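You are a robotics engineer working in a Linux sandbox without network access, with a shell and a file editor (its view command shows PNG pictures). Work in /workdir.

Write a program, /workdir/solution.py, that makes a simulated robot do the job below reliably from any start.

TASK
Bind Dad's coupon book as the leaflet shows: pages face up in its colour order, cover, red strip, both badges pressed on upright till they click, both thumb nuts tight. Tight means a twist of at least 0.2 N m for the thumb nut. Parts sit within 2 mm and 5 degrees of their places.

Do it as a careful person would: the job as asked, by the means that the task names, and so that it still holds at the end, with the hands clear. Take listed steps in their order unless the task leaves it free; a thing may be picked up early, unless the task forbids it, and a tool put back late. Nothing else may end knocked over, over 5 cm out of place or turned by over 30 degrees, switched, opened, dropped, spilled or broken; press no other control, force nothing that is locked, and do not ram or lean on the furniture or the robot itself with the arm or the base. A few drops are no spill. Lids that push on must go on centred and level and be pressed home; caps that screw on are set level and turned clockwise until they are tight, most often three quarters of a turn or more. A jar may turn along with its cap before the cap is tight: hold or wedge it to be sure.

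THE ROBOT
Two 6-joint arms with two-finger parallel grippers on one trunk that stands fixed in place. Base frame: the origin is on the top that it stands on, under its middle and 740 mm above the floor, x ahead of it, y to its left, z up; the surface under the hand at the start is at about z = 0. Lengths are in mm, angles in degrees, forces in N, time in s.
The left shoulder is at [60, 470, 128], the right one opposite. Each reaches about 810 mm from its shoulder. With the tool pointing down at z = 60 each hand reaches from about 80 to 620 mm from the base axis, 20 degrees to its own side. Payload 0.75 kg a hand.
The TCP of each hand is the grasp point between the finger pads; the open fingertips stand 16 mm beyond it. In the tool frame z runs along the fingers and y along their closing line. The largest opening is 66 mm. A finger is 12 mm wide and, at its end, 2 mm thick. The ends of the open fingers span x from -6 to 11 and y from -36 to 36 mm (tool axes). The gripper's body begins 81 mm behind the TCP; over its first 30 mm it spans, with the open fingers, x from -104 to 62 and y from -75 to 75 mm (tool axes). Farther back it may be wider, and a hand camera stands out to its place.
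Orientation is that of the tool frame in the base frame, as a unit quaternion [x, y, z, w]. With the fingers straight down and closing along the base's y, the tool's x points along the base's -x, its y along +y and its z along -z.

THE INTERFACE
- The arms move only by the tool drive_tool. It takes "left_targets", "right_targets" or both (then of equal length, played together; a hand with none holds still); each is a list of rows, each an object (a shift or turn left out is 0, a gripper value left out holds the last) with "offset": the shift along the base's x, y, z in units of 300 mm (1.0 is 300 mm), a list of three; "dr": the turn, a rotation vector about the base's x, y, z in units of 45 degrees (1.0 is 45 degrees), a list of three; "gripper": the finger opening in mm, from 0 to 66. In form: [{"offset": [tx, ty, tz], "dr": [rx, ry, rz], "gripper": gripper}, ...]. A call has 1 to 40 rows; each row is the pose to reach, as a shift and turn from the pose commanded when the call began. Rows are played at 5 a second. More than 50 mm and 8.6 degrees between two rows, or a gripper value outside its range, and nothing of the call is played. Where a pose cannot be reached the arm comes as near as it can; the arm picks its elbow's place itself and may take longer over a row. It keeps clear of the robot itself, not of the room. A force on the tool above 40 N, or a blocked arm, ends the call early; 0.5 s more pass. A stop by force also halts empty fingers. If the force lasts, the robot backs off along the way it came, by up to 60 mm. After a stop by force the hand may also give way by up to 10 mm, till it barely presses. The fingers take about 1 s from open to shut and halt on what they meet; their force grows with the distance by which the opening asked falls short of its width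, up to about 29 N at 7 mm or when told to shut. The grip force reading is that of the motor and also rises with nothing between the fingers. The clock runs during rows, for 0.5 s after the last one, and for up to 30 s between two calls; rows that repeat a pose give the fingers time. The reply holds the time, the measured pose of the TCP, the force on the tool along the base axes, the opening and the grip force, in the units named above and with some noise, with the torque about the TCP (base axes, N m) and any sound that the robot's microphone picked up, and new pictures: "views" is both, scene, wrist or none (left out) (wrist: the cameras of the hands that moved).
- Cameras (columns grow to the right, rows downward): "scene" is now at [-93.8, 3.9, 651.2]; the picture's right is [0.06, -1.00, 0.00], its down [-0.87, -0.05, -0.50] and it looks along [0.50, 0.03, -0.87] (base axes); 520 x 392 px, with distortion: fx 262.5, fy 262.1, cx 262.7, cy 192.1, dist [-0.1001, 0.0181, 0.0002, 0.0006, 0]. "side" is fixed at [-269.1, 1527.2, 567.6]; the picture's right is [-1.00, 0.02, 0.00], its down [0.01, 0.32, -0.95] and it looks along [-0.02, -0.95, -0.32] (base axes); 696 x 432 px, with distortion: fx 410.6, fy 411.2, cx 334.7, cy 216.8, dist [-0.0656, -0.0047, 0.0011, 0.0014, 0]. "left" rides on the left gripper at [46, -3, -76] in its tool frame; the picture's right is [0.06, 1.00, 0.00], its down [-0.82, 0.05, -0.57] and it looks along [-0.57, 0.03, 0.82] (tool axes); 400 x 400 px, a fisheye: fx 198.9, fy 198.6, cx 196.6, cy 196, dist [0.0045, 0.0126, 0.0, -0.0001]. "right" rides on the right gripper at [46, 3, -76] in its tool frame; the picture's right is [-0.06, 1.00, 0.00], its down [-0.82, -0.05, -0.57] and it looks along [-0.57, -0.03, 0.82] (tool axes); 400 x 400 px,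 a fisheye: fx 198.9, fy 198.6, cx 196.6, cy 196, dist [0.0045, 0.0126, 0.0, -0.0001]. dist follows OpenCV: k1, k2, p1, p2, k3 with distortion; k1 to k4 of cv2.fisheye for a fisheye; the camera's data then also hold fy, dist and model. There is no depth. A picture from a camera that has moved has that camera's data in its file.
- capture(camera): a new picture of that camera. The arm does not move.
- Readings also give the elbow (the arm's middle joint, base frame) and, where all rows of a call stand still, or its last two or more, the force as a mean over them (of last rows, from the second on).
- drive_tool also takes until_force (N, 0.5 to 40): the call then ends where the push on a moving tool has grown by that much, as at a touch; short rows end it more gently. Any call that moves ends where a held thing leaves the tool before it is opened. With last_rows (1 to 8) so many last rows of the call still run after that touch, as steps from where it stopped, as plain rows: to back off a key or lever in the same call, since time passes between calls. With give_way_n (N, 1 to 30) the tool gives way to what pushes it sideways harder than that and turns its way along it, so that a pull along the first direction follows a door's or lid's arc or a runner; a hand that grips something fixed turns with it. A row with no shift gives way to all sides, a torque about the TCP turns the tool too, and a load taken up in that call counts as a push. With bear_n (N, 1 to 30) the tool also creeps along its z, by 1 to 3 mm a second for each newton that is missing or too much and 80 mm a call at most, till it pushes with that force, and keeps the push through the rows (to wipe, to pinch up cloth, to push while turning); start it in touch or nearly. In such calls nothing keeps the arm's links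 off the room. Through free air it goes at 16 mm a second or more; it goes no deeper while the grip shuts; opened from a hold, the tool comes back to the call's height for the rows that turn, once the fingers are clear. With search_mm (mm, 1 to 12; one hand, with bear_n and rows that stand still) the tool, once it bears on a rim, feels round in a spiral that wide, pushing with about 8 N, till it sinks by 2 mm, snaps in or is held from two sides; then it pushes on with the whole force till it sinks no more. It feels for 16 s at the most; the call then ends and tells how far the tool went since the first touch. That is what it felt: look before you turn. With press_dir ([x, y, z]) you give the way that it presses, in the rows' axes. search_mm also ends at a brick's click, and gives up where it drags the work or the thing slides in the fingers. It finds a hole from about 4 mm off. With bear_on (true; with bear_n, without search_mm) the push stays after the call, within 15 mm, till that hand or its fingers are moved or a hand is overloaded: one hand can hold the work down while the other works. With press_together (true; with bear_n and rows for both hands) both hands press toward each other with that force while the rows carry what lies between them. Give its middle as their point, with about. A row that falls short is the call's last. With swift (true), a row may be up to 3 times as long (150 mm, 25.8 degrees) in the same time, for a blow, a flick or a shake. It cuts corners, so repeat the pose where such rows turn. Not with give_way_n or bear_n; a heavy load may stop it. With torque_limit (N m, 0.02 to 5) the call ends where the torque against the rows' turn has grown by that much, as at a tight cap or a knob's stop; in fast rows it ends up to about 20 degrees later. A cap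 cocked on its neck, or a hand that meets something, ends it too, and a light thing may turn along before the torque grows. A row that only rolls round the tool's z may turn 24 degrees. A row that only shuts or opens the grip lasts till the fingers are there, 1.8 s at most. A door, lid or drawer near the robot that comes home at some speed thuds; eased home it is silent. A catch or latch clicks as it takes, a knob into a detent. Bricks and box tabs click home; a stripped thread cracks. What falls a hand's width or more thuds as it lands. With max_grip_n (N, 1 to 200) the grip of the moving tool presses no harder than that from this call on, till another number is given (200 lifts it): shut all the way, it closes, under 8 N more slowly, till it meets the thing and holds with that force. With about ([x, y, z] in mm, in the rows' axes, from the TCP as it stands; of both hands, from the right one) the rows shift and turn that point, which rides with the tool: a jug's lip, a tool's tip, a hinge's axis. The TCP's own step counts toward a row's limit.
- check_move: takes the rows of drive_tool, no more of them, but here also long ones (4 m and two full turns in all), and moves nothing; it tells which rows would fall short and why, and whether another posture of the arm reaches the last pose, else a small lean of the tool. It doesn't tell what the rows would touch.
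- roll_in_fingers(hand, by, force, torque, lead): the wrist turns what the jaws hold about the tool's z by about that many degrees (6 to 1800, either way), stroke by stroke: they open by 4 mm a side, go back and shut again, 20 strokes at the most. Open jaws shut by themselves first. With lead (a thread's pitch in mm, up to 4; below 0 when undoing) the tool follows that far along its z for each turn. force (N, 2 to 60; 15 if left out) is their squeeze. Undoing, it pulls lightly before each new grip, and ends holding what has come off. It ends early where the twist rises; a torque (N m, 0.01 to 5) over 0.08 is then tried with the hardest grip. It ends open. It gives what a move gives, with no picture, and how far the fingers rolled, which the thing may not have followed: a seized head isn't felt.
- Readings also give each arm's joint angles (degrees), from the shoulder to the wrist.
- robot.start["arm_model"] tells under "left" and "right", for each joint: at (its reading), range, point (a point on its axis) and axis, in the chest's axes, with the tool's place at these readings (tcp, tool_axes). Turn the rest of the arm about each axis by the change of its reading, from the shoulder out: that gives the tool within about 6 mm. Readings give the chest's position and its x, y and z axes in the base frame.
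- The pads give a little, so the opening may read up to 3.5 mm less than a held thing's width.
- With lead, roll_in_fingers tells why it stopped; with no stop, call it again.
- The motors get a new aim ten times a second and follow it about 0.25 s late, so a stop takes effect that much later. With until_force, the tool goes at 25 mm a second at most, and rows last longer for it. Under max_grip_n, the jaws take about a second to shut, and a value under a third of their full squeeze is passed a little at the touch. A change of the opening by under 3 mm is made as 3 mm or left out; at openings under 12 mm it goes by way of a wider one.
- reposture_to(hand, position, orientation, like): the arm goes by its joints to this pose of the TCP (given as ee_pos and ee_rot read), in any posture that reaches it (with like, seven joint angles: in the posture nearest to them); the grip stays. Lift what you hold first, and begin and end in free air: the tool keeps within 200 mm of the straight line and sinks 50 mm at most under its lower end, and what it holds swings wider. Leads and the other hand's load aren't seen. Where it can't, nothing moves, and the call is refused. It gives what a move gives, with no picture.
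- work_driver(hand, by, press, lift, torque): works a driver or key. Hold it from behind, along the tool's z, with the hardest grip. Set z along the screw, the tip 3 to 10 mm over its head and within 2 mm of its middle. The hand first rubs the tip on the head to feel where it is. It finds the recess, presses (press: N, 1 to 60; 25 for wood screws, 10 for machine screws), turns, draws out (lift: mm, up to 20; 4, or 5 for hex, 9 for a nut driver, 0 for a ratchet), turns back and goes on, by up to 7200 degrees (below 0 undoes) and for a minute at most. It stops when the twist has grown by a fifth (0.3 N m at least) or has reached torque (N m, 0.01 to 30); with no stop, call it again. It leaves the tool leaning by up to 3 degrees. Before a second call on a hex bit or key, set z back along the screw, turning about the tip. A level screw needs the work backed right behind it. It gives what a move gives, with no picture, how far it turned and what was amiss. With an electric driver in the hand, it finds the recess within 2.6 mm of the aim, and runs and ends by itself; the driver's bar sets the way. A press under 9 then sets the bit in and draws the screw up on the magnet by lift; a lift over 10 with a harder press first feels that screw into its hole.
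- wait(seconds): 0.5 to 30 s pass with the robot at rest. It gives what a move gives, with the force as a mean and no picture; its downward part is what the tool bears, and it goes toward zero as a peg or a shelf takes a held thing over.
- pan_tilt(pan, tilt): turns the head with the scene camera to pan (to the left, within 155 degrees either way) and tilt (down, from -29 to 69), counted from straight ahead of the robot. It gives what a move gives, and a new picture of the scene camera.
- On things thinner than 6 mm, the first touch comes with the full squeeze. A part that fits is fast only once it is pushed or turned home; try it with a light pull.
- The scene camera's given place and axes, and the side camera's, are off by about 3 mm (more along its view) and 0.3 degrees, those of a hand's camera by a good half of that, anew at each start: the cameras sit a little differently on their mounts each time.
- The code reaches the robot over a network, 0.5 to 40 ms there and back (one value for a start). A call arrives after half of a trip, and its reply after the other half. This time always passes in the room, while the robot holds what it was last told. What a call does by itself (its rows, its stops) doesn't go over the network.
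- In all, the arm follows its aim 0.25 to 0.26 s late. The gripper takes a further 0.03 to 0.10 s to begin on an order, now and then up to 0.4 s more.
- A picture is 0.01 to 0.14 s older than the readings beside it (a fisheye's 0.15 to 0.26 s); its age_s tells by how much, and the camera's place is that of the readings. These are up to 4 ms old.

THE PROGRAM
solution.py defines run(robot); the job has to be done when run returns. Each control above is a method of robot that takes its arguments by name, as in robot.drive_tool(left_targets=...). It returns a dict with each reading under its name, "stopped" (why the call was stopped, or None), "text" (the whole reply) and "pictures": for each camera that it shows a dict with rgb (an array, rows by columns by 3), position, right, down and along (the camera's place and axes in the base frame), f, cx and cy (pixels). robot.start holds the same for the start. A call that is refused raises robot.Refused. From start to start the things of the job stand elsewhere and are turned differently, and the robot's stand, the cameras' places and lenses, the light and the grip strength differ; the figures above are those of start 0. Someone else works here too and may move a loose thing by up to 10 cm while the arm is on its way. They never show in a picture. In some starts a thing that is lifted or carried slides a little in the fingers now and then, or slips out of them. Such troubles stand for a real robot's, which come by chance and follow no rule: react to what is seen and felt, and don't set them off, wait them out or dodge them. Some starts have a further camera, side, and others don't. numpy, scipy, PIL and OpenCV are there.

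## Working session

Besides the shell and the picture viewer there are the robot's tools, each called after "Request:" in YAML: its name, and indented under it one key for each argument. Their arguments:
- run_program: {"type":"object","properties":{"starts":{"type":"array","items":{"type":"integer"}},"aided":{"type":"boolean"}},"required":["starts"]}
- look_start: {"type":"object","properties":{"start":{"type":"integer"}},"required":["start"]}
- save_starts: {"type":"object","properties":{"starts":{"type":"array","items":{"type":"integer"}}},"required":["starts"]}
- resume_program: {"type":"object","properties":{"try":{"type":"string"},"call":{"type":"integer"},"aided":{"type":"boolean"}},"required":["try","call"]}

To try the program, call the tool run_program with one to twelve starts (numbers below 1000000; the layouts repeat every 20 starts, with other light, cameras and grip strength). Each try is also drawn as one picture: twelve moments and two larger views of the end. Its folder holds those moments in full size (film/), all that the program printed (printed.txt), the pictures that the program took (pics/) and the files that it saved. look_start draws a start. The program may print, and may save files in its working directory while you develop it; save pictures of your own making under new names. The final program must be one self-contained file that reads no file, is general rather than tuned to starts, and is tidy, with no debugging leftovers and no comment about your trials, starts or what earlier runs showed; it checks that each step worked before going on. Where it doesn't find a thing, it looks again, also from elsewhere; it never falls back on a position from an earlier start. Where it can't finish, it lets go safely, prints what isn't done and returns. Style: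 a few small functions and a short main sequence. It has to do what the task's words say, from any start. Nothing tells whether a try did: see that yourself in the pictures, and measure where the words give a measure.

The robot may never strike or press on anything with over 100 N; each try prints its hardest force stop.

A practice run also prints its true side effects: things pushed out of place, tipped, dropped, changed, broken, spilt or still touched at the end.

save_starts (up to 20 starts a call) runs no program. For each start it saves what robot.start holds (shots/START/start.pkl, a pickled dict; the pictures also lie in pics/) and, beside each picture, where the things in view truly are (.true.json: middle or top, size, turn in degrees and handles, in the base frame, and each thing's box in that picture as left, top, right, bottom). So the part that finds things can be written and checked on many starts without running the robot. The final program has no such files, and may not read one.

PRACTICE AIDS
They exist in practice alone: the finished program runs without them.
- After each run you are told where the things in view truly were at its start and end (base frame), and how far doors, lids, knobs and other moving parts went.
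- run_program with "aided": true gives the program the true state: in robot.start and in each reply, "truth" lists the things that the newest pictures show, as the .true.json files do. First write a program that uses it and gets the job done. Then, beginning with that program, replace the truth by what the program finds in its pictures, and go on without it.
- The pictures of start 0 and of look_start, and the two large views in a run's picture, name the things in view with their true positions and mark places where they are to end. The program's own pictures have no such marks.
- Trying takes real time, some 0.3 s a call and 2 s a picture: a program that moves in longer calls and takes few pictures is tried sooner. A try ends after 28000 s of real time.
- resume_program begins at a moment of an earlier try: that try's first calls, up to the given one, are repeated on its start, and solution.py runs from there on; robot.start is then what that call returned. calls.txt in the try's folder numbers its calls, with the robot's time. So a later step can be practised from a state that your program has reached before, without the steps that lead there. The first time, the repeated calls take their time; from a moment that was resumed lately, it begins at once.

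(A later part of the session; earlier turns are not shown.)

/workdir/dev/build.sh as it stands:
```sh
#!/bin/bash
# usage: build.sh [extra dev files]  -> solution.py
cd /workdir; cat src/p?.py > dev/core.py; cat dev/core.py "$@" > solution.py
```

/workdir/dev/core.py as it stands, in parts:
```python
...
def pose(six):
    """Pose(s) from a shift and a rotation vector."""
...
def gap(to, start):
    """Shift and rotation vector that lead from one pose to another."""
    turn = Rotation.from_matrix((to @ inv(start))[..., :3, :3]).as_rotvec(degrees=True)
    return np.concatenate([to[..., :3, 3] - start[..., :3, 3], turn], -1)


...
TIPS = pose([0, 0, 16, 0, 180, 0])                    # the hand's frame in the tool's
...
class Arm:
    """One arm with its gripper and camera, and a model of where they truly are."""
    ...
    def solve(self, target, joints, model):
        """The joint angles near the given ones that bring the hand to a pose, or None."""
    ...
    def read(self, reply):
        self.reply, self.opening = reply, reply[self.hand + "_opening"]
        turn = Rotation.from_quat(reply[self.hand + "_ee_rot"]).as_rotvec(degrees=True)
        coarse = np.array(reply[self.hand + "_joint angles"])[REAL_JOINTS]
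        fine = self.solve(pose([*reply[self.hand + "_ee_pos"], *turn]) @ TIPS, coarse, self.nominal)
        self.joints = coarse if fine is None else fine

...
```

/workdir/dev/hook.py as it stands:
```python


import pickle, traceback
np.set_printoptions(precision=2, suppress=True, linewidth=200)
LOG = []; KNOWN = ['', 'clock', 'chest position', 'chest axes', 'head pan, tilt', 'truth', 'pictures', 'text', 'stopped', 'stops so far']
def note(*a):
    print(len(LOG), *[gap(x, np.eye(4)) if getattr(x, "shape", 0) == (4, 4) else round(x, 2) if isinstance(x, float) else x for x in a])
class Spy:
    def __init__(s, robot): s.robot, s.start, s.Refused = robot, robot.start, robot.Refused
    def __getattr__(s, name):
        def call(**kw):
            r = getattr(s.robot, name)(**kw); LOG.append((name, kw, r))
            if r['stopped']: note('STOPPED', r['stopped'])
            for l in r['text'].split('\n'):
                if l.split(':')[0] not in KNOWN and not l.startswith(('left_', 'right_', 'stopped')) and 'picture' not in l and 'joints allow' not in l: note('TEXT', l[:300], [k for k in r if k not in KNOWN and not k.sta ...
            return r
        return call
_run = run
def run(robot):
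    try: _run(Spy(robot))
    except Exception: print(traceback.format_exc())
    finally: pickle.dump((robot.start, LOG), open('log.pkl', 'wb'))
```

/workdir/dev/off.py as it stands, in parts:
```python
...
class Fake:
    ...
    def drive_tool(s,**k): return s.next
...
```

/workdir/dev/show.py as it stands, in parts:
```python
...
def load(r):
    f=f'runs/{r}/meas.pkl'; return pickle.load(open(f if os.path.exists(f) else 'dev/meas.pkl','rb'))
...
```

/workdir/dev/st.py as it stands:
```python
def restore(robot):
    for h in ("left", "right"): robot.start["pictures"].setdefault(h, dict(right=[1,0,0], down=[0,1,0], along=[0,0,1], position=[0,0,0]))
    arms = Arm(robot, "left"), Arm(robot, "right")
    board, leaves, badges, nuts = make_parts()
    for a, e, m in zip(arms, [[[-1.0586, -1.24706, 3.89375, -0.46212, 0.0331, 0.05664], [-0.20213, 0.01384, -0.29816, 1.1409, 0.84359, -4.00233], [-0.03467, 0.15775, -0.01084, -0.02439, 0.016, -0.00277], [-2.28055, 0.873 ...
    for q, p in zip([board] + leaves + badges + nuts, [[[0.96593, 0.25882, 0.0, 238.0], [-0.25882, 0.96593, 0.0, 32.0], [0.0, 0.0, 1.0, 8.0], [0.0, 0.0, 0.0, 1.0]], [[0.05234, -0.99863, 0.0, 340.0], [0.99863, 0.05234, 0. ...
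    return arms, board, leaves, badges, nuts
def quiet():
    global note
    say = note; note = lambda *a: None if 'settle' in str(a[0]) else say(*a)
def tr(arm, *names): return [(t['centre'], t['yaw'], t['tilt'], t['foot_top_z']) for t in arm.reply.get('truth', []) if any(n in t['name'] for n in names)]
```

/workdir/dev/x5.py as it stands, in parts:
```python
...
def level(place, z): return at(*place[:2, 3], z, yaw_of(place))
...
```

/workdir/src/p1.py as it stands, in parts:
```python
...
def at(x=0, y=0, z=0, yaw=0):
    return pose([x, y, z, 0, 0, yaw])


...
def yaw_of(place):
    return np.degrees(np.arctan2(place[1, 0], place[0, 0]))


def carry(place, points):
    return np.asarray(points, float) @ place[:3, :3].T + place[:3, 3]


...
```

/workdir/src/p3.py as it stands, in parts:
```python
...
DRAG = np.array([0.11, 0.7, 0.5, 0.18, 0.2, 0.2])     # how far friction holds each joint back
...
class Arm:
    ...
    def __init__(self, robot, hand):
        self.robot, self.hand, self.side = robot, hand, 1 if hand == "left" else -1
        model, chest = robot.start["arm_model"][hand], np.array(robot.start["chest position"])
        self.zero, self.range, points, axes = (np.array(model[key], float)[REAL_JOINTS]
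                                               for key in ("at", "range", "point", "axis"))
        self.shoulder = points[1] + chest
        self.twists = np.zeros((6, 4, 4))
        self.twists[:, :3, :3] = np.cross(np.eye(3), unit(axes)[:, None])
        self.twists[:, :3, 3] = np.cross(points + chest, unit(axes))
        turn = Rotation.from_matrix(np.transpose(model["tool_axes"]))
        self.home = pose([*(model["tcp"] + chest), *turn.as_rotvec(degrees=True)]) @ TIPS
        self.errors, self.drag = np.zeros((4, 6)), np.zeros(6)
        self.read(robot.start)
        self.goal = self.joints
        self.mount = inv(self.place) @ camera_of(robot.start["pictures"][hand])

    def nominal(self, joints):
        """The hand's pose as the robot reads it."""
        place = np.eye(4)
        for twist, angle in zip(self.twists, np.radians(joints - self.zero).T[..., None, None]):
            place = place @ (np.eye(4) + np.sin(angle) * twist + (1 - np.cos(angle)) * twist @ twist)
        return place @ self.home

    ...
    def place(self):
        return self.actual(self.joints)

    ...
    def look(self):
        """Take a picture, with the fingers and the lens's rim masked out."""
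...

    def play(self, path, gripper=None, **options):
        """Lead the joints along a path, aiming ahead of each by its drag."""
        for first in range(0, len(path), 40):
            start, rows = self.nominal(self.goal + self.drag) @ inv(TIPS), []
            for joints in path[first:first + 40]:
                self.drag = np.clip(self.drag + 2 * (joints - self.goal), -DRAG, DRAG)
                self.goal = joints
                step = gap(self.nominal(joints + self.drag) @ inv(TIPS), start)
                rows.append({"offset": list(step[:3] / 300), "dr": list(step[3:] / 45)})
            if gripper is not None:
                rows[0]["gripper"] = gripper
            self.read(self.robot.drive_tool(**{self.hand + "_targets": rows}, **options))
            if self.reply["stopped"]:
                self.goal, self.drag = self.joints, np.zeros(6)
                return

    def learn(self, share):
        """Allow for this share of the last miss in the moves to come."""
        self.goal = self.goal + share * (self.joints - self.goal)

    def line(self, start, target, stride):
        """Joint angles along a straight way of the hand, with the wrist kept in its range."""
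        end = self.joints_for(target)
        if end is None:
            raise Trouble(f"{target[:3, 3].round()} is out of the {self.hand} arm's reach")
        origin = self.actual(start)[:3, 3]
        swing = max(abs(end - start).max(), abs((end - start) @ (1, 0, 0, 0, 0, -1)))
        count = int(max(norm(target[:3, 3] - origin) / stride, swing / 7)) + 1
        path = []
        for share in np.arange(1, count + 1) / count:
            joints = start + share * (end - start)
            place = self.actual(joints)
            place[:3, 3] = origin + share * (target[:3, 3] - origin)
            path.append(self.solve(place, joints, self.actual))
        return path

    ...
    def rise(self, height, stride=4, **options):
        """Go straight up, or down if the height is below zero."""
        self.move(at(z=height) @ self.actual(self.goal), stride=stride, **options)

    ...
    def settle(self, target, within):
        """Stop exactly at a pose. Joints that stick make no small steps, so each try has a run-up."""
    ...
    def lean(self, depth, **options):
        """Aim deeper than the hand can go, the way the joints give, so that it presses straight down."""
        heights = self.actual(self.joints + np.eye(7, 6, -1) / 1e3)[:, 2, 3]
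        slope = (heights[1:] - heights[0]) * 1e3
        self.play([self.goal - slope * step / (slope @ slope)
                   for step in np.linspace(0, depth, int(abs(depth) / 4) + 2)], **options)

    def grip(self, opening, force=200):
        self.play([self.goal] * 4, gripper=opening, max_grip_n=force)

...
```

Request:
resume_program:
  try: "020_start3"
  call: 488
  aided: true

```text
start 3: the program ran to its end; ended at 1103 s after 42 calls; force stops 0; side effects: none; picture: runs/021_start3/film.png
truly, at the start (base frame, mm): book back board middle [239.0, 31.0, 23.0], turned -15.0 degrees; coupon page middle [342.0, 377.0, 20.0], turned -93.0 degrees; coupon page middle [372.0, 236.0, 20.0], turned -3.0 degrees; coupon page middle [437.0, -319.0, 20.0], turned -89.0 degrees; coupon page middle [253.0, 381.0, 20.0], turned -93.0 degrees; coupon page middle [257.0, -323.0, 20.0], turned -89.0 degrees; coupon page middle [432.0, 372.0, 20.0], turned -93.0 degrees; book front board middle [347.0, -315.0, 22.0], turned -89.0 degrees; spine strip middle [345.0, -208.0, 21.0], turned 1.0 degrees; star badge middle [236.0, 243.0, 11.0], turned -93.0 degrees; thumb nut middle [188.0, -311.0, 7.0], turned -114.0 degrees; heart badge middle [444.0, -155.0, 11.0], turned -89.0 degrees; thumb nut middle [339.0, -157.0, 13.0], turned -89.0 degrees; page tray middle [340.0, 333.0, 9.0], turned -93.0 degrees; cover tray middle [346.0, -270.0, 9.0], turned -89.0 degrees; coupon book leaflet middle [620.0, 4.0, 133.0], turned -87.0 degrees
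truly, at the end (base frame, mm): book back board middle [309.0, -30.0, 23.0], turned -30.0 degrees; coupon page middle [309.0, -30.0, 10.0], turned -30.0 degrees; coupon page middle [309.0, -30.0, 12.0], turned -30.0 degrees; coupon page middle [310.0, -30.0, 15.0], turned -30.0 degrees; coupon page middle [310.0, -30.0, 18.0], turned -30.0 degrees; coupon page middle [310.0, -30.0, 21.0], turned -30.0 degrees; coupon page middle [309.0, -30.0, 24.0], turned -31.0 degrees; book front board middle [305.0, -27.0, 30.0], turned -30.0 degrees; spine strip middle [315.0, -10.0, 31.0], turned -30.0 degrees; star badge middle [252.0, -11.0, 34.0], turned -102.0 degrees; thumb nut middle [275.0, 13.0, 41.0], turned 30.0 degrees; heart badge middle [346.0, -64.0, 34.0], turned -34.0 degrees; thumb nut middle [339.0, -158.0, 13.0], turned -89.0 degrees; page tray middle [341.0, 334.0, 9.0], turned -93.0 degrees; cover tray middle [346.0, -270.0, 9.0], turned -89.0 degrees; coupon book leaflet middle [620.0, 4.0, 133.0], turned -87.0 degrees
   3.9  150.6 ] -85.1 [-6.1, -15.4, -0.2] [0.39, -0.11, 0.01] 23.9 []
11 turned [275.3    4.6   41.57  -0.8    0.02 -18.52] 84.8 [-1.8, -1.7, 0.9] [0.61, -0.06, 0.04] 23.1 []
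12 seen [275.34   4.49  41.56  -0.8   -0.1  -18.52] 84.8 [-2.6, -1.3, -0.5] [0.59, -0.05, 0.01] 23.1 [([233.0, 24.0, 23.0], 177.0, 0, [0.0, 47.0]), ([283.0, 1.0, 42.0], -26.0, 0, [35.0, 49.0])]
16 gripped [280.75  -1.69  42.85   0.48   4.05 150.49] -85.1 [-2.8, -7.2, 1.3] [0.07, 0.02, -0.06] 24.4 []
17 turned [276.55   5.7   41.73  -0.46  -0.1  -18.98] 85.2 [1.7, 6.0, 2.7] [0.44, -0.01, 0.03] 24.1 []
18 seen [276.55   5.6   41.73  -0.46  -0.1  -18.98] 85.1 [1.0, 4.8, 1.7] [0.45, -0.05, 0.0] 24.1 [([233.0, 25.0, 23.0], 177.0, 0, [0.0, 47.0]), ([283.0, 2.0, 41.0], 162.0, 0, [34.0, 48.0])]
22 gripped [280.23  -0.81  41.77   0.64   4.21 150.6 ] -85.2 [-6.4, -13.3, -0.5] [0.38, -0.08, -0.04] 23.9 []
23 turned [276.96   4.77  40.69  -0.69   0.13 -18.97] 85.0 [2.6, 6.7, 0.9] [0.31, 0.08, 0.04] 23.1 []
24 seen [276.96   4.77  40.69  -0.69   0.13 -18.97] 85.0 [2.5, 6.2, 0.9] [0.33, 0.03, 0.01] 23.1 [([233.0, 25.0, 23.0], 176.0, 0, [0.0, 47.0]), ([283.0, 1.0, 41.0], -2.0, 0, [34.0, 48.0])]
28 gripped [279.52  -1.43  42.02   0.32   4.06 150.59] -85.0 [-4.2, -10.0, -0.1] [0.14, -0.03, -0.05] 23.3 []
29 turned [281.16   2.18  41.16  -0.67  -0.31 -18.4 ] 84.1 [5.8, 12.7, 5.2] [-0.14, 0.27, 0.16] 23.1 []
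30 seen [281.16   2.17  41.16  -0.67  -0.32 -18.65] 84.4 [5.4, 12.4, 4.5] [-0.11, 0.16, 0.13] 23.1 [([287.0, 54.0, 24.0], 111.0, 0, [0.0, 47.0]), ([286.0, -1.0, 41.0], -174.0, 0, [34.0, 48.0])]
34 gripped [279.06  -1.16  42.5    0.16   4.06 150.59] -84.9 [-5.8, -12.3, 0.2] [0.28, -0.11, -0.03] 24.6 []
35 turned [279.07   3.45  42.44  -0.67  -0.31 -17.71] 83.7 [0.1, 1.9, 4.0] [0.12, 0.08, 0.2] 24.4 []
36 seen [279.07   3.45  42.44  -0.67  -0.31 -18.05] 84.0 [1.5, 3.1, 3.8] [0.03, 0.1, 0.15] 24.4 [([306.0, -48.0, 24.0], -42.0, 1, [0.0, 48.0]), ([281.0, 2.0, 41.0], 17.0, 1, [33.0, 48.0])]
40 gripped [280.72  -1.85  42.5    0.31   3.74 150.01] -84.6 [-4.1, -9.4, 0.5] [0.16, 0.0, -0.11] 11.1 []
41 STOPPED stopped in row 4 (right hand): the held thing left the tool; the commanded pose is now the measured one
41 turned [280.04  -0.67  43.01  -0.3    3.17 116.24] -50.9 [-1.3, -5.2, -2.1] [0.3, -0.13, -0.02] 0.0 []
42 seen [280.04  -0.67  43.01  -0.3    3.17 116.24] -50.9 [-0.8, -5.0, -2.0] [0.28, -0.13, -0.02] 0.0 [([309.0, -30.0, 23.0], -30.0, 0, [0.0, 47.0]), ([275.0, 13.0, 41.0], 30.0, 0, [34.0, 48.0])]
```

```bash
cd /workdir && grep -v gripped runs/021_start3/printed.txt | cut -c1-260
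```

```text
0 start [278.45   1.48  42.76  -0.92  -0.33 -18.98] 85.0 [-4.0, -8.7, 0.1] [0.15, 0.04, 0.01] 23.3 [([282.0, -1.0, 43.0], -37.0, 0, [36.0, 50.0]), ([339.0, -157.0, 13.0], -89.0, 0, [6.0, 20.0])]
5 turned [276.12   5.29  41.32  -0.7   -0.34 -18.98] 85.4 [6.2, 16.2, 4.4] [-0.16, 0.29, 0.0] 23.3 []
6 seen [276.12   5.19  41.32  -0.7   -0.34 -18.98] 85.4 [6.9, 16.1, 4.6] [-0.14, 0.24, 0.01] 23.3 [([232.0, 24.0, 23.0], 178.0, 0, [0.0, 47.0]), ([282.0, 2.0, 42.0], 147.0, 0, [35.0, 49.0])]
11 turned [275.3    4.6   41.57  -0.8    0.02 -18.52] 84.8 [-1.8, -1.7, 0.9] [0.61, -0.06, 0.04] 23.1 []
12 seen [275.34   4.49  41.56  -0.8   -0.1  -18.52] 84.8 [-2.6, -1.3, -0.5] [0.59, -0.05, 0.01] 23.1 [([233.0, 24.0, 23.0], 177.0, 0, [0.0, 47.0]), ([283.0, 1.0, 42.0], -26.0, 0, [35.0, 49.0])]
17 turned [276.55   5.7   41.73  -0.46  -0.1  -18.98] 85.2 [1.7, 6.0, 2.7] [0.44, -0.01, 0.03] 24.1 []
18 seen [276.55   5.6   41.73  -0.46  -0.1  -18.98] 85.1 [1.0, 4.8, 1.7] [0.45, -0.05, 0.0] 24.1 [([233.0, 25.0, 23.0], 177.0, 0, [0.0, 47.0]), ([283.0, 2.0, 41.0], 162.0, 0, [34.0, 48.0])]
23 turned [276.96   4.77  40.69  -0.69   0.13 -18.97] 85.0 [2.6, 6.7, 0.9] [0.31, 0.08, 0.04] 23.1 []
24 seen [276.96   4.77  40.69  -0.69   0.13 -18.97] 85.0 [2.5, 6.2, 0.9] [0.33, 0.03, 0.01] 23.1 [([233.0, 25.0, 23.0], 176.0, 0, [0.0, 47.0]), ([283.0, 1.0, 41.0], -2.0, 0, [34.0, 48.0])]
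29 turned [281.16   2.18  41.16  -0.67  -0.31 -18.4 ] 84.1 [5.8, 12.7, 5.2] [-0.14, 0.27, 0.16] 23.1 []
30 seen [281.16   2.17  41.16  -0.67  -0.32 -18.65] 84.4 [5.4, 12.4, 4.5] [-0.11, 0.16, 0.13] 23.1 [([287.0, 54.0, 24.0], 111.0, 0, [0.0, 47.0]), ([286.0, -1.0, 41.0], -174.0, 0, [34.0, 48.0])]
35 turned [279.07   3.45  42.44  -0.67  -0.31 -17.71] 83.7 [0.1, 1.9, 4.0] [0.12, 0.08, 0.2] 24.4 []
36 seen [279.07   3.45  42.44  -0.67  -0.31 -18.05] 84.0 [1.5, 3.1, 3.8] [0.03, 0.1, 0.15] 24.4 [([306.0, -48.0, 24.0], -42.0, 1, [0.0, 48.0]), ([281.0, 2.0, 41.0], 17.0, 1, [33.0, 48.0])]
41 STOPPED stopped in row 4 (right hand): the held thing left the tool; the commanded pose is now the measured one
41 turned [280.04  -0.67  43.01  -0.3    3.17 116.24] -50.9 [-1.3, -5.2, -2.1] [0.3, -0.13, -0.02] 0.0 []
42 seen [280.04  -0.67  43.01  -0.3    3.17 116.24] -50.9 [-0.8, -5.0, -2.0] [0.28, -0.13, -0.02] 0.0 [([309.0, -30.0, 23.0], -30.0, 0, [0.0, 47.0]), ([275.0, 13.0, 41.0], 30.0, 0, [34.0, 48.0])]
```

```bash
cd /workdir && cat > dev/t20.py <<'EOF'
import pickle,sys,types
from core import *
np.set_printoptions(precision=2, suppress=True, linewidth=200)
from scipy.optimize import least_squares
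for run in ('013_start3','013_start1','011_start2'):
  start,L=pickle.load(open(f'runs/{run}/log.pkl','rb'))
  for hand in ('left','right'):
    arm=Arm(types.SimpleNamespace(start=start),hand)
    P=lambda r: pose([*r[hand+'_ee_pos'],*Rotation.from_quat(r[hand+'_ee_rot']).as_rotvec(degrees=True)])
    seq=[]
    for n,kw,r in L:
        if n=='drive_tool' and hand+'_targets' in kw:
            if r['stopped']: break
            row=kw[hand+'_targets'][-1]; arm.read(r); seq.append((np.array(row['offset'])*300,pose([0,0,0,*np.array(row['dr'])*45]),arm.joints.copy(),P(r)))
    def res(e):
        C=P(start).copy(); C[:3,:3]=pose([0,0,0,*e[:2],0])[:3,:3]@C[:3,:3]; out=[]
        for o,R,j,M in seq:
            C[:3,3]+=o; C[:3,:3]=R[:3,:3]@C[:3,:3]
            if M[2,3]>80 and norm(o)>20: out.append(arm.solve(C@TIPS,j,arm.nominal)-j)
        return np.array(out)
    f=lambda e:(lambda r:(r-r.mean(0))[:,3:5].ravel())(res(e))
    s=least_squares(f,[.1,.1],diff_step=.1)
    ideal=gap(pose([0,0,0,0,180,0]),P(start))[3:]
    print(run,hand,len(res(s.x)),'fit',s.x,'ideal',ideal); 
    for e in (s.x,[0,0],ideal): print('   mean',res(e).mean(0),'sd',res(e).std(0))
EOF
python3 dev/t20.py
```

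```text
013_start3 left 22 fit [-0.9  -0.73] ideal [-0.8  -0.57  0.23]
   mean [-0.03 -0.24  0.54  0.01 -1.17  0.02] sd [0.2  0.58 0.46 0.13 0.3  0.29]
   mean [ 0.2   0.15 -0.02 -0.25 -0.46  0.3 ] sd [0.52 0.65 0.81 0.77 0.95 0.64]
   mean [-0.   -0.17  0.45 -0.01 -1.05  0.05] sd [0.22 0.56 0.46 0.19 0.32 0.28]
013_start3 right 22 fit [ 1.27 -0.47] ideal [ 0.92 -0.46 -0.34]
   mean [-0.02  0.07  0.5   0.04 -1.42 -0.12] sd [0.24 0.52 0.5  0.16 0.29 0.31]
   mean [ 0.35  0.5  -0.22 -0.49 -0.64  0.34] sd [0.46 0.86 1.37 0.72 1.36 0.61]
   mean [ 0.09  0.14  0.35 -0.13 -1.27  0.02] sd [0.21 0.56 0.66 0.15 0.49 0.28]
013_start1 left 17 fit [-0.84 -0.8 ] ideal [-0.8  -0.69  0.34]
   mean [-0.06 -0.34  0.9   0.02 -1.48 -0.06] sd [0.14 0.69 0.43 0.12 0.23 0.32]
   mean [ 0.12  0.06  0.3  -0.15 -0.75  0.17] sd [0.42 0.8  0.86 0.78 0.94 0.55]
   mean [-0.05 -0.31  0.85  0.03 -1.41 -0.05] sd [0.13 0.68 0.43 0.14 0.25 0.29]
013_start1 right 19 fit [ 0.72 -0.86] ideal [ 0.57 -0.57 -0.23]
   mean [-0.15 -0.22  0.63  0.04 -1.29 -0.17] sd [0.19 0.6  0.45 0.15 0.33 0.32]
   mean [ 0.04  0.2   0.06 -0.15 -0.58  0.04] sd [0.39 0.75 0.82 0.74 0.9  0.64]
   mean [-0.11 -0.09  0.47  0.02 -1.09 -0.14] sd [0.17 0.61 0.48 0.23 0.41 0.33]
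011_start2 left 2 fit [ 14.59 -12.53] ideal [-0.69 -0.69  0.34]
   mean [ 14.67  -6.98   7.82 -17.97  -9.07  15.72] sd [0.33 0.3  0.36 0.01 0.   0.66]
   mean [ 0.4   0.03  0.56 -0.61 -0.43  0.11] sd [0.09 0.27 0.37 0.06 0.15 0.28]
   mean [-0.17 -0.43  0.93  0.08 -1.03 -0.45] sd [0.08 0.27 0.37 0.06 0.15 0.26]
011_start2 right 2 fit [ -4.1  -35.17] ideal [ 0.69 -0.69 -0.34]
   mean [  6.83 -22.97  21.48 -10.04 -32.73   9.64] sd [0.06 0.34 0.5  0.   0.   0.08]
   mean [ 0.22  0.3   0.37 -0.78 -0.59  0.21] sd [0.08 0.2  0.68 0.09 0.33 0.1 ]
   mean [-0.36 -0.16  0.74 -0.09 -1.19 -0.36] sd [0.07 0.2  0.67 0.08 0.32 0.08]
```

```bash
cd /workdir && python3 - <<'EOF'
import pickle,glob
s,L=pickle.load(open('runs/018_start3/log.pkl','rb'))
for i in range(0,6): r=L[i][2]; print(i,{k:v for k,v in L[i][1].items() if 'targets' not in k}, L[i][1]['right_targets'][-1]['offset'], r['right_ee_pos'], r['right_ft_force'], r['stopped'], r.get('heard'))
print([l for l in L[1][2]['text'].split('\n') if not l.startswith(('left_','right_','chest'))])
for f in sorted(glob.glob('shots/*/start.pkl'))[:20]: s=pickle.load(open(f,'rb')); print(s['left_ee_rot'],s['right_ee_rot'],end=' | ')
EOF
python3 - <<'EOF'
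import re
p='/workdir/src/p3.py'; s=open(p).read()
s=s.replace('''        self.errors, self.drag = np.zeros((4, 6)), np.zeros(6)
        self.read(robot.start)
        self.goal = self.joints
''','''        self.errors, self.drag, self.lead = np.zeros((4, 6)), np.zeros(6), np.zeros(6)
        self.read(robot.start)
        self.goal, self.aim = self.joints, level(self.place) @ inv(TIPS)
''')
a=s.index('    def play('); b=s.index('    def line(')
s=s[:a]+'''    def play(self, path, gripper=None, **options):
        """Take the joints along a path, aiming ahead of each by its drag and by its lead."""
        for first in range(0, len(path), 40):
            start, rows = self.aim, []
            for joints in path[first:first + 40]:
                self.drag = np.clip(self.drag + 2 * (joints - self.goal), -DRAG, DRAG)
                self.goal, self.aim = joints, self.nominal(joints + self.drag + self.lead) @ inv(TIPS)
                step = gap(self.aim, start)
                rows.append({"offset": list(step[:3] / 300), "dr": list(step[3:] / 45)})
            if gripper is not None:
                rows[0]["gripper"] = gripper
            self.read(self.robot.drive_tool(**{self.hand + "_targets": rows}, **options))
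            if self.reply["stopped"]:
                self.goal, self.aim = self.joints, self.nominal(self.joints) @ inv(TIPS)
                return

    def learn(self, share):
        """Allow for this share of the last miss in the moves to come."""
        miss = share * (self.goal - self.joints)
        self.goal, self.lead = self.goal - miss, self.lead + miss

'''+s[b:]
open(p,'w').write(s)
p='/workdir/src/p1.py'; s=open(p).read()
s=s.replace('''def carry(place''','''def level(place):
    return at(*place[:3, 3], yaw_of(place))


def carry(place''')
open(p,'w').write(s)
EOF
cat > dev/x9.py <<'EOF'
def rep(arm, tag, *names):
    note(tag, arm.place[:3, 3], arm.place[:2, 2] * 57.3, arm.joints[5].round(1), arm.reply[arm.hand + '_ft_force'], arm.reply[arm.hand + '_torque'], arm.opening, tr(arm, *names)[:2])
def roll(arm, to, step=20, **options):
    n = int(abs(to - arm.goal[5]) / step) + 1
    arm.play([np.r_[arm.goal[:5], a] for a in [*np.linspace(arm.goal[5], to, n + 1)[1:], to]], **options)
def run(robot):
    arms, board, leaves, badges, nuts = restore(robot); quiet(); arm = arms[1]
    rep(arm, 'start', 'nut'); nut = level(arm.place) @ at(1.7, .2); nut[2, 3] = 42
    arm.aim = arm.nominal(arm.joints) @ inv(TIPS)
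    arm.grip(36); arm.rise(30); arm.rise(20, until_force=.5); arm.rise(5); arm.learn(1)
    arm.settle(nut @ at(z=15), .5); arm.rise(-15); home = arm.goal
    for i in range(9):
        roll(arm, -165); arm.grip(0); arm.lean(22); rep(arm, 'gripped')
        roll(arm, 165, 12, torque_limit=.4); stopped = arm.reply['stopped']; rep(arm, 'turned')
        arm.look(); rep(arm, 'seen', 'nut', 'back')
        arm.play(np.linspace(arm.goal, np.r_[home[:5], arm.goal[5]], 4)); arm.grip(36)
        if stopped: break
    arm.look(); rep(arm, 'seen', 'nut', 'back')
EOF
dev/build.sh dev/st.py dev/x9.py dev/hook.py
```

```text
0 {'views': 'wrist'} [np.float64(0.0), np.float64(0.0), np.float64(0.0)] [179.3, 42.4, 49.8] [-0.5, 0.5, 3.8] None None
1 {'bear_n': 25, 'search_mm': 4} [np.float64(0.0), np.float64(0.0), np.float64(0.0)] [179.8, 38.2, 45.3] [1.2, 3.4, 4.6] stopped in row 3 (right hand): it sank and bears again, or is held from two sides; the commanded pose is now the measured one snap
2 {'views': 'wrist'} [np.float64(0.0), np.float64(0.0), np.float64(0.0)] [179.8, 38.2, 45.3] [1.4, 3.2, 4.3] None None
3 {'max_grip_n': 200} [np.float64(0.0), np.float64(0.0), np.float64(0.0)] [179.4, 39.4, 45.8] [1.4, 4.2, 1.6] None None
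4 {} [np.float64(0.004994452207022467), np.float64(0.006174188270972062), np.float64(0.13024797648543862)] [179.6, 38.8, 70.7] [-0.5, -0.2, -7.0] None None
5 {} [np.float64(0.00255458160955025), np.float64(-0.0028522923216860838), np.float64(0.10023558168655451)] [180.9, 38.7, 102.0] [0.2, 3.1, -5.0] None None
['clock: 879.7', "right joints allow a turn about the tool's z of: [100.0, -250.0]", 'the right tool went since the first touch: [0.4, -4.6, -4.3]', 'head pan, tilt: [-0.1, 62.0]', 'heard: snap', 'stopped in row 3 (right hand): it sank and bears again, or is held from two sides; the commanded pose is now the measured one']
[0.002, 1.0, 0.007, -0.005] [-0.002, 1.0, -0.008, -0.004] | [0.003, 1.0, 0.007, -0.006] [-0.002, 1.0, -0.005, -0.005] | [0.002, 1.0, 0.003, -0.006] [-0.003, 1.0, -0.008, -0.005] | [0.002, 1.0, 0.005, -0.005] [-0.003, 1.0, -0.005, -0.004] | [0.001, 1.0, 0.006, -0.004] [-0.003, 1.0, -0.007, -0.006] | [0.003, 1.0, 0.007, -0.005] [-0.003, 1.0, -0.005, -0.004] | [0.003, 1.0, 0.005, -0.006] [-0.002, 1.0, -0.007, -0.004] | [0.003, 1.0, 0.006, -0.005] [-0.002, 1.0, -0.005, -0.006] | [0.004, 1.0, 0.007, -0.005] [-0.002, 1.0, -0.006, -0.004] | [0.002, 1.0, 0.004, -0.008] [-0.003, 1.0, -0.006, -0.004] | [0.003, 1.0, 0.007, -0.005] [-0.003, 1.0, -0.005, -0.006] | [0.003, 1.0, 0.007, -0.005] [-0.002, 1.0, -0.007, -0.005] | [0.003, 1.0, 0.006, -0.006] [-0.003, 1.0, -0.006, -0.006] | [0.002, 1.0, 0.007, -0.005] [-0.003, 1.0, -0.008, -0.004] | [0.001, 1.0, 0.006, -0.004] [-0.002, 1.0, -0.008, -0.005] | [0.003, 1.0, 0.007, -0.004] [-0.001, 1.0, -0.004, -0.007] | [0.002, 1.0, 0.006, -0.004] [-0.003, 1.0, -0.007, -0.004] | [0.003, 1.0, 0.007, -0.004] [0.0, 1.0, -0.005, -0.007] | [0.002, 1.0, 0.005, -0.005] [-0.003, 1.0, -0.006, -0.005] | [0.002, 1.0, 0.006, -0.005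] [-0.002, 1.0, -0.007, -0.004] | 
```

Request:
resume_program:
  try: "018_start3"
  call: 440
  aided: true

```text
start 3: the program ran to its end; ended at 1117 s after 73 calls; force stops 0; side effects: none; picture: runs/022_start3/film.png
truly, at the start (base frame, mm): book back board middle [239.0, 31.0, 23.0], turned -15.0 degrees; coupon page middle [342.0, 377.0, 20.0], turned -93.0 degrees; coupon page middle [372.0, 236.0, 20.0], turned -3.0 degrees; coupon page middle [437.0, -319.0, 20.0], turned -89.0 degrees; coupon page middle [253.0, 381.0, 20.0], turned -93.0 degrees; coupon page middle [257.0, -323.0, 20.0], turned -89.0 degrees; coupon page middle [432.0, 372.0, 20.0], turned -93.0 degrees; book front board middle [347.0, -315.0, 22.0], turned -89.0 degrees; spine strip middle [345.0, -208.0, 21.0], turned 1.0 degrees; star badge middle [236.0, 243.0, 11.0], turned -93.0 degrees; thumb nut middle [188.0, -311.0, 7.0], turned -114.0 degrees; heart badge middle [444.0, -155.0, 11.0], turned -89.0 degrees; thumb nut middle [339.0, -157.0, 13.0], turned -89.0 degrees; page tray middle [340.0, 333.0, 9.0], turned -93.0 degrees; cover tray middle [346.0, -270.0, 9.0], turned -89.0 degrees; coupon book leaflet middle [620.0, 4.0, 133.0], turned -87.0 degrees
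truly, at the end (base frame, mm): book back board middle [244.0, -44.0, 23.0], turned -68.0 degrees; coupon page middle [244.0, -45.0, 10.0], turned -68.0 degrees; coupon page middle [245.0, -45.0, 12.0], turned -68.0 degrees; coupon page middle [245.0, -45.0, 15.0], turned -68.0 degrees; coupon page middle [245.0, -45.0, 18.0], turned -68.0 degrees; coupon page middle [245.0, -45.0, 21.0], turned -68.0 degrees; coupon page middle [244.0, -45.0, 24.0], turned -68.0 degrees; book front board middle [242.0, -39.0, 30.0], turned -68.0 degrees; spine strip middle [260.0, -31.0, 31.0], turned -68.0 degrees; star badge middle [211.0, 7.0, 34.0], turned -141.0 degrees; thumb nut middle [244.0, 10.0, 43.0], turned -101.0 degrees; heart badge middle [251.0, -94.0, 34.0], turned -72.0 degrees; thumb nut middle [331.0, -172.0, 13.0], turned -87.0 degrees; page tray middle [341.0, 334.0, 9.0], turned -93.0 degrees; cover tray middle [341.0, -285.0, 9.0], turned -87.0 degrees; coupon book leaflet middle [620.0, 4.0, 133.0], turned -87.0 degrees
0.0 []
34 turned [281.92   7.3   52.2 ] [-1.93  1.69] 166.3 [-4.3, -9.0, 21.4] [0.59, -0.03, 0.06] 0.0 []
35 seen [281.78   6.99  52.22] [-1.84  1.76] 166.3 [-3.5, -8.8, 22.2] [0.54, -0.08, 0.03] 0.0 [([275.0, -52.0, 23.0], -80.0, 0, [0.0, 47.0]), ([285.0, 2.0, 43.0], 43.0, 0, [36.0, 50.0])]
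39 STOPPED stopped in row 3 (right hand): the held thing left the tool; the commanded pose is now the measured one
40 gripped [283.58   6.63  52.53] [-0.55  3.94] -164.5 [-3.2, -8.2, 19.6] [0.24, 0.01, 0.01] 0.0 []
41 turned [297.59  -4.3   52.64] [0.07 5.01] 164.1 [4.7, -0.8, 26.5] [-0.31, 0.18, 0.03] 0.0 []
42 seen [297.77  -3.62  52.52] [0.14 4.76] 164.2 [7.0, 4.8, 27.7] [-0.34, 0.13, 0.04] 0.0 [([277.0, -53.0, 27.0], -85.0, 7, [0.0, 54.0]), ([295.0, 0.0, 43.0], -168.0, 7, [35.0, 52.0])]
47 gripped [285.41  -2.75  30.25] [0.94 1.55] -165.3 [6.1, 10.4, 15.7] [-0.36, 0.42, -0.02] 0.0 []
48 turned [275.43  -8.23   3.5 ] [3.39 4.57] 164.4 [8.8, 16.3, -2.7] [-0.25, 0.16, 0.04] 0.0 []
49 seen [275.43  -8.23   3.5 ] [3.39 4.57] 164.4 [7.7, 15.4, -2.3] [-0.21, 0.11, 0.03] 0.0 [([245.0, -45.0, 23.0], -68.0, 0, [0.0, 47.0]), ([245.0, 9.0, 43.0], -101.0, 0, [36.0, 50.0])]
54 gripped [277.24  -5.31  15.73] [1.78 3.5 ] -165.3 [-2.5, -6.5, 0.5] [0.28, -0.14, 0.03] 0.0 []
55 turned [275.4   -9.36   3.55] [3.44 5.06] 164.5 [7.6, 15.6, -2.1] [-0.12, 0.15, -0.02] 0.0 []
56 seen [275.3   -9.26   3.55] [3.44 5.06] 164.6 [7.5, 14.9, -3.2] [-0.09, 0.15, 0.0] 0.0 [([245.0, -45.0, 23.0], -68.0, 0, [0.0, 47.0]), ([244.0, 10.0, 43.0], -101.0, 0, [36.0, 50.0])]
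61 gripped [277.03  -5.61  17.32] [1.79 3.5 ] -165.1 [2.3, 3.0, 3.4] [-0.27, 0.13, 0.02] 0.0 []
62 turned [275.25  -8.86   3.59] [3.33 4.66] 164.7 [7.4, 16.2, -3.2] [-0.23, 0.21, -0.01] 0.0 []
63 seen [275.25  -8.86   3.59] [3.33 4.66] 164.7 [7.4, 16.4, -2.4] [-0.19, 0.18, -0.03] 0.0 [([245.0, -45.0, 23.0], -68.0, 0, [0.0, 47.0]), ([244.0, 10.0, 43.0], -101.0, 0, [36.0, 50.0])]
68 gripped [275.95  -6.28  17.99] [1.72 3.35] -165.2 [1.1, 1.1, 4.2] [-0.14, 0.11, 0.0] 0.0 []
69 turned [274.83  -8.54   3.49] [3.39 4.58] 164.4 [8.0, 16.7, -2.0] [-0.28, 0.27, -0.02] 0.0 []
70 seen [274.83  -8.54   3.49] [3.39 4.58] 164.4 [9.3, 17.8, -1.3] [-0.25, 0.27, -0.01] 0.0 [([244.0, -44.0, 23.0], -68.0, 0, [0.0, 47.0]), ([244.0, 10.0, 43.0], -101.0, 0, [36.0, 50.0])]
73 seen [280.84   3.84  39.28] [1.36 0.61] 164.6 [3.2, 6.1, -3.8] [-0.23, -0.04, 0.01] 35.9 [([244.0, -44.0, 23.0], -68.0, 0, [0.0, 47.0]), ([244.0, 10.0, 43.0], -101.0, 0, [36.0, 50.0])]
```

```bash
cd /workdir && cat runs/022_start3/printed.txt | cut -c1-260
```

```text
0 start [279.26   3.08  46.91] [-0.01  0.08] 61.4 [1.2, 2.6, 4.3] [-0.27, 0.16, -0.04] 23.3 [([284.0, 1.0, 47.0], -104.0, 1, [40.0, 54.0]), ([339.0, -157.0, 13.0], -89.0, 0, [6.0, 20.0])]
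3 STOPPED stopped in row 1 (right hand): the force on the tool changed by as much as was asked; the commanded pose now lies on the row's line, as far along as the tool got
12 gripped [280.79  -0.48  36.38] [0.25 5.21] -164.2 [1.5, 4.0, 18.6] [-0.11, 0.31, -0.04] 22.5 []
13 turned [268.31  -0.24  32.16] [0.15 5.01] 165.5 [-7.7, -12.9, 13.6] [0.72, 0.2, 0.14] 20.8 []
14 seen [268.47  -0.06  32.04] [0.   5.03] 165.9 [-7.1, -10.7, 14.7] [0.54, 0.26, 0.05] 20.8 [([264.0, -53.0, 26.0], -76.0, 3, [0.0, 51.0]), ([272.0, 2.0, 46.0], -76.0, 3, [38.0, 54.0])]
19 gripped [282.38   6.63  48.12] [-0.63  3.03] -164.4 [6.9, 14.9, 25.4] [-0.13, 0.29, -0.02] 23.1 []
20 turned [281.7    3.09  44.57] [-1.13  3.24] 166.3 [-3.5, -10.6, 20.2] [0.4, 0.07, 0.06] 23.1 []
21 seen [281.69   2.95  44.49] [-1.12  3.41] 166.3 [-3.8, -10.1, 19.9] [0.41, 0.06, 0.07] 23.1 [([275.0, -51.0, 23.0], -79.0, 0, [0.0, 47.0]), ([285.0, 3.0, 44.0], -32.0, 0, [37.0, 51.0])]
26 gripped [282.12   4.39  44.51] [-0.36  3.54] -164.1 [4.6, 11.4, 23.4] [0.21, 0.11, -0.01] 23.1 []
27 turned [281.24   1.86  39.61] [-1.11  3.57] 166.4 [-2.4, -6.2, 16.6] [0.4, -0.02, 0.05] 23.1 []
28 seen [281.14   1.62  39.53] [-1.1   3.73] 166.4 [-3.0, -6.0, 16.3] [0.35, 0.05, 0.06] 23.1 [([274.0, -54.0, 23.0], -80.0, 0, [0.0, 47.0]), ([284.0, 0.0, 44.0], 13.0, 0, [37.0, 51.0])]
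33 gripped [283.09   6.88  52.78] [-0.83  2.93] -164.1 [6.9, 15.2, 31.5] [-0.2, -0.07, -0.03] 0.0 []
34 turned [281.92   7.3   52.2 ] [-1.93  1.69] 166.3 [-4.3, -9.0, 21.4] [0.59, -0.03, 0.06] 0.0 []
35 seen [281.78   6.99  52.22] [-1.84  1.76] 166.3 [-3.5, -8.8, 22.2] [0.54, -0.08, 0.03] 0.0 [([275.0, -52.0, 23.0], -80.0, 0, [0.0, 47.0]), ([285.0, 2.0, 43.0], 43.0, 0, [36.0, 50.0])]
39 STOPPED stopped in row 3 (right hand): the held thing left the tool; the commanded pose is now the measured one
40 gripped [283.58   6.63  52.53] [-0.55  3.94] -164.5 [-3.2, -8.2, 19.6] [0.24, 0.01, 0.01] 0.0 []
41 turned [297.59  -4.3   52.64] [0.07 5.01] 164.1 [4.7, -0.8, 26.5] [-0.31, 0.18, 0.03] 0.0 []
42 seen [297.77  -3.62  52.52] [0.14 4.76] 164.2 [7.0, 4.8, 27.7] [-0.34, 0.13, 0.04] 0.0 [([277.0, -53.0, 27.0], -85.0, 7, [0.0, 54.0]), ([295.0, 0.0, 43.0], -168.0, 7, [35.0, 52.0])]
47 gripped [285.41  -2.75  30.25] [0.94 1.55] -165.3 [6.1, 10.4, 15.7] [-0.36, 0.42, -0.02] 0.0 []
48 turned [275.43  -8.23   3.5 ] [3.39 4.57] 164.4 [8.8, 16.3, -2.7] [-0.25, 0.16, 0.04] 0.0 []
49 seen [275.43  -8.23   3.5 ] [3.39 4.57] 164.4 [7.7, 15.4, -2.3] [-0.21, 0.11, 0.03] 0.0 [([245.0, -45.0, 23.0], -68.0, 0, [0.0, 47.0]), ([245.0, 9.0, 43.0], -101.0, 0, [36.0, 50.0])]
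54 gripped [277.24  -5.31  15.73] [1.78 3.5 ] -165.3 [-2.5, -6.5, 0.5] [0.28, -0.14, 0.03] 0.0 []
55 turned [275.4   -9.36   3.55] [3.44 5.06] 164.5 [7.6, 15.6, -2.1] [-0.12, 0.15, -0.02] 0.0 []
56 seen [275.3   -9.26   3.55] [3.44 5.06] 164.6 [7.5, 14.9, -3.2] [-0.09, 0.15, 0.0] 0.0 [([245.0, -45.0, 23.0], -68.0, 0, [0.0, 47.0]), ([244.0, 10.0, 43.0], -101.0, 0, [36.0, 50.0])]
61 gripped [277.03  -5.61  17.32] [1.79 3.5 ] -165.1 [2.3, 3.0, 3.4] [-0.27, 0.13, 0.02] 0.0 []
62 turned [275.25  -8.86   3.59] [3.33 4.66] 164.7 [7.4, 16.2, -3.2] [-0.23, 0.21, -0.01] 0.0 []
63 seen [275.25  -8.86   3.59] [3.33 4.66] 164.7 [7.4, 16.4, -2.4] [-0.19, 0.18, -0.03] 0.0 [([245.0, -45.0, 23.0], -68.0, 0, [0.0, 47.0]), ([244.0, 10.0, 43.0], -101.0, 0, [36.0, 50.0])]
68 gripped [275.95  -6.28  17.99] [1.72 3.35] -165.2 [1.1, 1.1, 4.2] [-0.14, 0.11, 0.0] 0.0 []
69 turned [274.83  -8.54   3.49] [3.39 4.58] 164.4 [8.0, 16.7, -2.0] [-0.28, 0.27, -0.02] 0.0 []
70 seen [274.83  -8.54   3.49] [3.39 4.58] 164.4 [9.3, 17.8, -1.3] [-0.25, 0.27, -0.01] 0.0 [([244.0, -44.0, 23.0], -68.0, 0, [0.0, 47.0]), ([244.0, 10.0, 43.0], -101.0, 0, [36.0, 50.0])]
73 seen [280.84   3.84  39.28] [1.36 0.61] 164.6 [3.2, 6.1, -3.8] [-0.23, -0.04, 0.01] 35.9 [([244.0, -44.0, 23.0], -68.0, 0, [0.0, 47.0]), ([244.0, 10.0, 43.0], -101.0, 0, [36.0, 50.0])]
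```

```bash
cd /workdir && python3 - <<'EOF'
# exact commanded orientation of the right hand at 018@440, from the logged rows
import pickle,sys,types
sys.path.insert(0,'dev')
from core import *
s,L=pickle.load(open('runs/018_start3/log.pkl','rb'))
n0=450-len(L); C=None
P=lambda r: pose([*r['right_ee_pos'],*Rotation.from_quat(r['right_ee_rot']).as_rotvec(degrees=True)])
for i,(n,kw,r) in enumerate(L[:440-n0]):
    if r['stopped']: C=P(r); print(i,r['stopped'])
    elif C is not None:
        row=kw['right_targets'][-1]; C[:3,3]+=np.array(row['offset'])*300; C[:3,:3]=pose([0,0,0,*np.array(row['dr'])*45])[:3,:3]@C[:3,:3]
print(gap(C,P(r)))
open('dev/aim.py','w').write(f'AIM = np.array({C.round(6).tolist()})\n')
EOF
cat > dev/x9.py <<'EOF'
def rep(arm, tag, *names):
    note(tag, arm.place[:3, 3], arm.place[:2, 2] * 57.3, arm.joints[5].round(1), arm.reply[arm.hand + '_ft_force'], arm.reply[arm.hand + '_torque'], arm.opening, tr(arm, *names)[:2])
def roll(arm, to, step=20, **options):
    n = int(abs(to - arm.goal[5]) / step) + 1
    arm.play([np.r_[arm.goal[:5], a] for a in [*np.linspace(arm.goal[5], to, n + 1)[1:], to]], **options)
def run(robot):
    arms, board, leaves, badges, nuts = restore(robot); quiet(); arm = arms[1]
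    rep(arm, 'start', 'nut'); nut = level(arm.place) @ at(1.7, .2); nut[2, 3] = 43
    arm.aim = AIM
    arm.grip(36); arm.rise(30); arm.learn(1)
    arm.settle(nut @ at(z=15), .5); arm.rise(-15); home = arm.goal; note(arm.lead)
    for i in range(9):
        roll(arm, -165); rep(arm, 'open'); arm.grip(0); arm.lean(8); rep(arm, 'gripped')
        roll(arm, 165, 15, torque_limit=.12); stopped = arm.reply['stopped']; rep(arm, 'turned')
        arm.read(robot.drive_tool(right_targets=[{}], views='wrist')); rep(arm, 'seen', 'nut', 'back')
        if stopped: break
        arm.play(np.linspace(arm.goal, np.r_[home[:5], arm.goal[5]], 4)); arm.grip(36)
EOF
dev/build.sh dev/st.py dev/aim.py dev/x9.py dev/hook.py
```

```text
1 stopped in row 3 (right hand): it sank and bears again, or is held from two sides; the commanded pose is now the measured one
[ 1.06711731 -2.37599496 -6.86497176 -0.86842286 -0.26837862  0.21134317]
```

Request:
resume_program:
  try: "018_start3"
  call: 440
  aided: true

```text
start 3: the program ran to its end; ended at 1115 s after 72 calls; force stops 0; side effects: none; picture: runs/023_start3/film.png
truly, at the start (base frame, mm): book back board middle [239.0, 31.0, 23.0], turned -15.0 degrees; coupon page middle [342.0, 377.0, 20.0], turned -93.0 degrees; coupon page middle [372.0, 236.0, 20.0], turned -3.0 degrees; coupon page middle [437.0, -319.0, 20.0], turned -89.0 degrees; coupon page middle [253.0, 381.0, 20.0], turned -93.0 degrees; coupon page middle [257.0, -323.0, 20.0], turned -89.0 degrees; coupon page middle [432.0, 372.0, 20.0], turned -93.0 degrees; book front board middle [347.0, -315.0, 22.0], turned -89.0 degrees; spine strip middle [345.0, -208.0, 21.0], turned 1.0 degrees; star badge middle [236.0, 243.0, 11.0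], turned -93.0 degrees; thumb nut middle [188.0, -311.0, 7.0], turned -114.0 degrees; heart badge middle [444.0, -155.0, 11.0], turned -89.0 degrees; thumb nut middle [339.0, -157.0, 13.0], turned -89.0 degrees; page tray middle [340.0, 333.0, 9.0], turned -93.0 degrees; cover tray middle [346.0, -270.0, 9.0], turned -89.0 degrees; coupon book leaflet middle [620.0, 4.0, 133.0], turned -87.0 degrees
truly, at the end (base frame, mm): book back board middle [240.0, 29.0, 23.0], turned 178.0 degrees; coupon page middle [241.0, 30.0, 10.0], turned 178.0 degrees; coupon page middle [241.0, 28.0, 12.0], turned 178.0 degrees; coupon page middle [240.0, 29.0, 15.0], turned 178.0 degrees; coupon page middle [240.0, 29.0, 18.0], turned 178.0 degrees; coupon page middle [240.0, 29.0, 21.0], turned 178.0 degrees; coupon page middle [241.0, 29.0, 24.0], turned 178.0 degrees; book front board middle [246.0, 29.0, 30.0], turned 179.0 degrees; spine strip middle [245.0, 9.0, 31.0], turned 178.0 degrees; star badge middle [300.0, 40.0, 34.0], turned 106.0 degrees; thumb nut middle [290.0, 7.0, 41.0], turned -99.0 degrees; heart badge middle [192.0, 42.0, 34.0], turned 175.0 degrees; thumb nut middle [339.0, -157.0, 13.0], turned -89.0 degrees; page tray middle [341.0, 334.0, 9.0], turned -93.0 degrees; cover tray middle [346.0, -270.0, 9.0], turned -89.0 degrees; coupon book leaflet middle [620.0, 4.0, 133.0], turned -87.0 degrees
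 23.0], 179.0, 0, [0.0, 47.0]), ([288.0, 3.0, 43.0], 155.0, 0, [36.0, 50.0])]
38 open [283.82   6.44  55.28] [-0.93  0.98] -164.0 [-0.7, 0.5, 0.7] [0.21, -0.01, 0.0] 35.9 []
40 gripped [283.23   4.61  52.13] [-0.87  1.39] -164.2 [0.0, -1.7, 14.6] [0.34, -0.04, -0.02] 0.0 []
41 turned [284.2    3.09  51.33] [-1.32  0.96] 165.8 [-1.9, -4.6, 17.1] [0.06, 0.14, 0.0] 0.0 []
42 seen [284.1    3.09  51.33] [-1.32  0.97] 166.0 [-1.5, -3.9, 16.3] [-0.03, 0.2, -0.02] 0.0 [([237.0, 24.0, 23.0], 179.0, 0, [0.0, 47.0]), ([287.0, 3.0, 42.0], -164.0, 0, [35.0, 49.0])]
45 open [283.45   6.6   54.38] [-0.98  1.09] -164.0 [1.8, 3.7, 2.3] [-0.1, 0.16, -0.05] 35.9 []
47 gripped [282.69   5.    51.2 ] [-0.98  1.34] -164.2 [-1.8, -2.6, 13.5] [0.37, -0.07, -0.02] 0.0 []
48 turned [282.34   3.91  50.74] [-1.09  0.86] 165.7 [-2.4, -4.9, 12.9] [0.31, 0.04, 0.02] 0.0 []
49 seen [282.34   3.91  50.74] [-1.09  0.86] 165.7 [-1.8, -6.2, 13.7] [0.42, -0.02, 0.02] 0.0 [([237.0, 23.0, 23.0], 179.0, 0, [0.0, 47.0]), ([287.0, 2.0, 41.0], -134.0, 0, [34.0, 48.0])]
52 open [283.93   7.24  54.38] [-0.93  0.98] -164.2 [3.0, 7.3, 2.1] [-0.18, 0.15, -0.08] 35.9 []
54 gripped [282.82   4.89  50.64] [-0.77  1.44] -164.2 [-1.0, -0.9, 14.9] [0.26, -0.04, -0.08] 0.0 []
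55 turned [279.83   3.66  49.93] [-1.23  1.2 ] 165.5 [-4.9, -10.5, 13.9] [0.33, -0.09, 0.12] 0.0 []
56 seen [279.83   3.66  49.93] [-1.23  1.2 ] 165.7 [-4.7, -10.7, 13.7] [0.33, -0.05, 0.06] 0.0 [([236.0, 23.0, 23.0], 179.0, 0, [0.0, 47.0]), ([287.0, 2.0, 41.0], -81.0, 0, [34.0, 48.0])]
59 open [284.33   6.34  53.89] [-0.93  0.98] -164.3 [4.0, 9.8, 3.2] [-0.29, 0.14, -0.02] 35.9 []
61 gripped [283.43   4.06  49.95] [-0.82  1.54] -164.3 [-3.9, -6.5, 13.6] [0.39, -0.03, -0.01] 0.0 []
62 turned [277.42   1.63  50.01] [-0.87  1.65] 165.3 [-8.2, -16.1, 15.1] [0.32, 0.04, 0.11] 0.0 []
63 seen [277.52   1.83  50.01] [-0.87  1.66] 165.4 [-7.5, -13.7, 16.4] [0.18, 0.1, 0.07] 0.0 [([238.0, 25.0, 23.0], 178.0, 0, [0.0, 47.0]), ([288.0, 4.0, 41.0], -95.0, 0, [34.0, 48.0])]
66 open [284.67   5.72  54.97] [-1.08  1.04] -164.0 [-0.2, 2.2, 1.9] [0.01, 0.07, -0.04] 35.9 []
68 gripped [283.1    3.25  49.97] [-0.71  1.59] -164.3 [4.1, 8.2, 18.4] [-0.26, 0.19, -0.05] 0.0 []
69 turned [277.71   1.69  49.73] [-0.86  1.82] 165.4 [-4.4, -10.2, 18.4] [-0.29, 0.26, 0.02] 0.0 []
70 seen [277.84   2.    49.71] [-0.95  1.75] 165.7 [-5.1, -10.3, 18.4] [-0.29, 0.29, 0.01] 0.0 [([239.0, 28.0, 23.0], 178.0, 0, [0.0, 47.0]), ([290.0, 7.0, 41.0], -99.0, 0, [34.0, 48.0])]
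```

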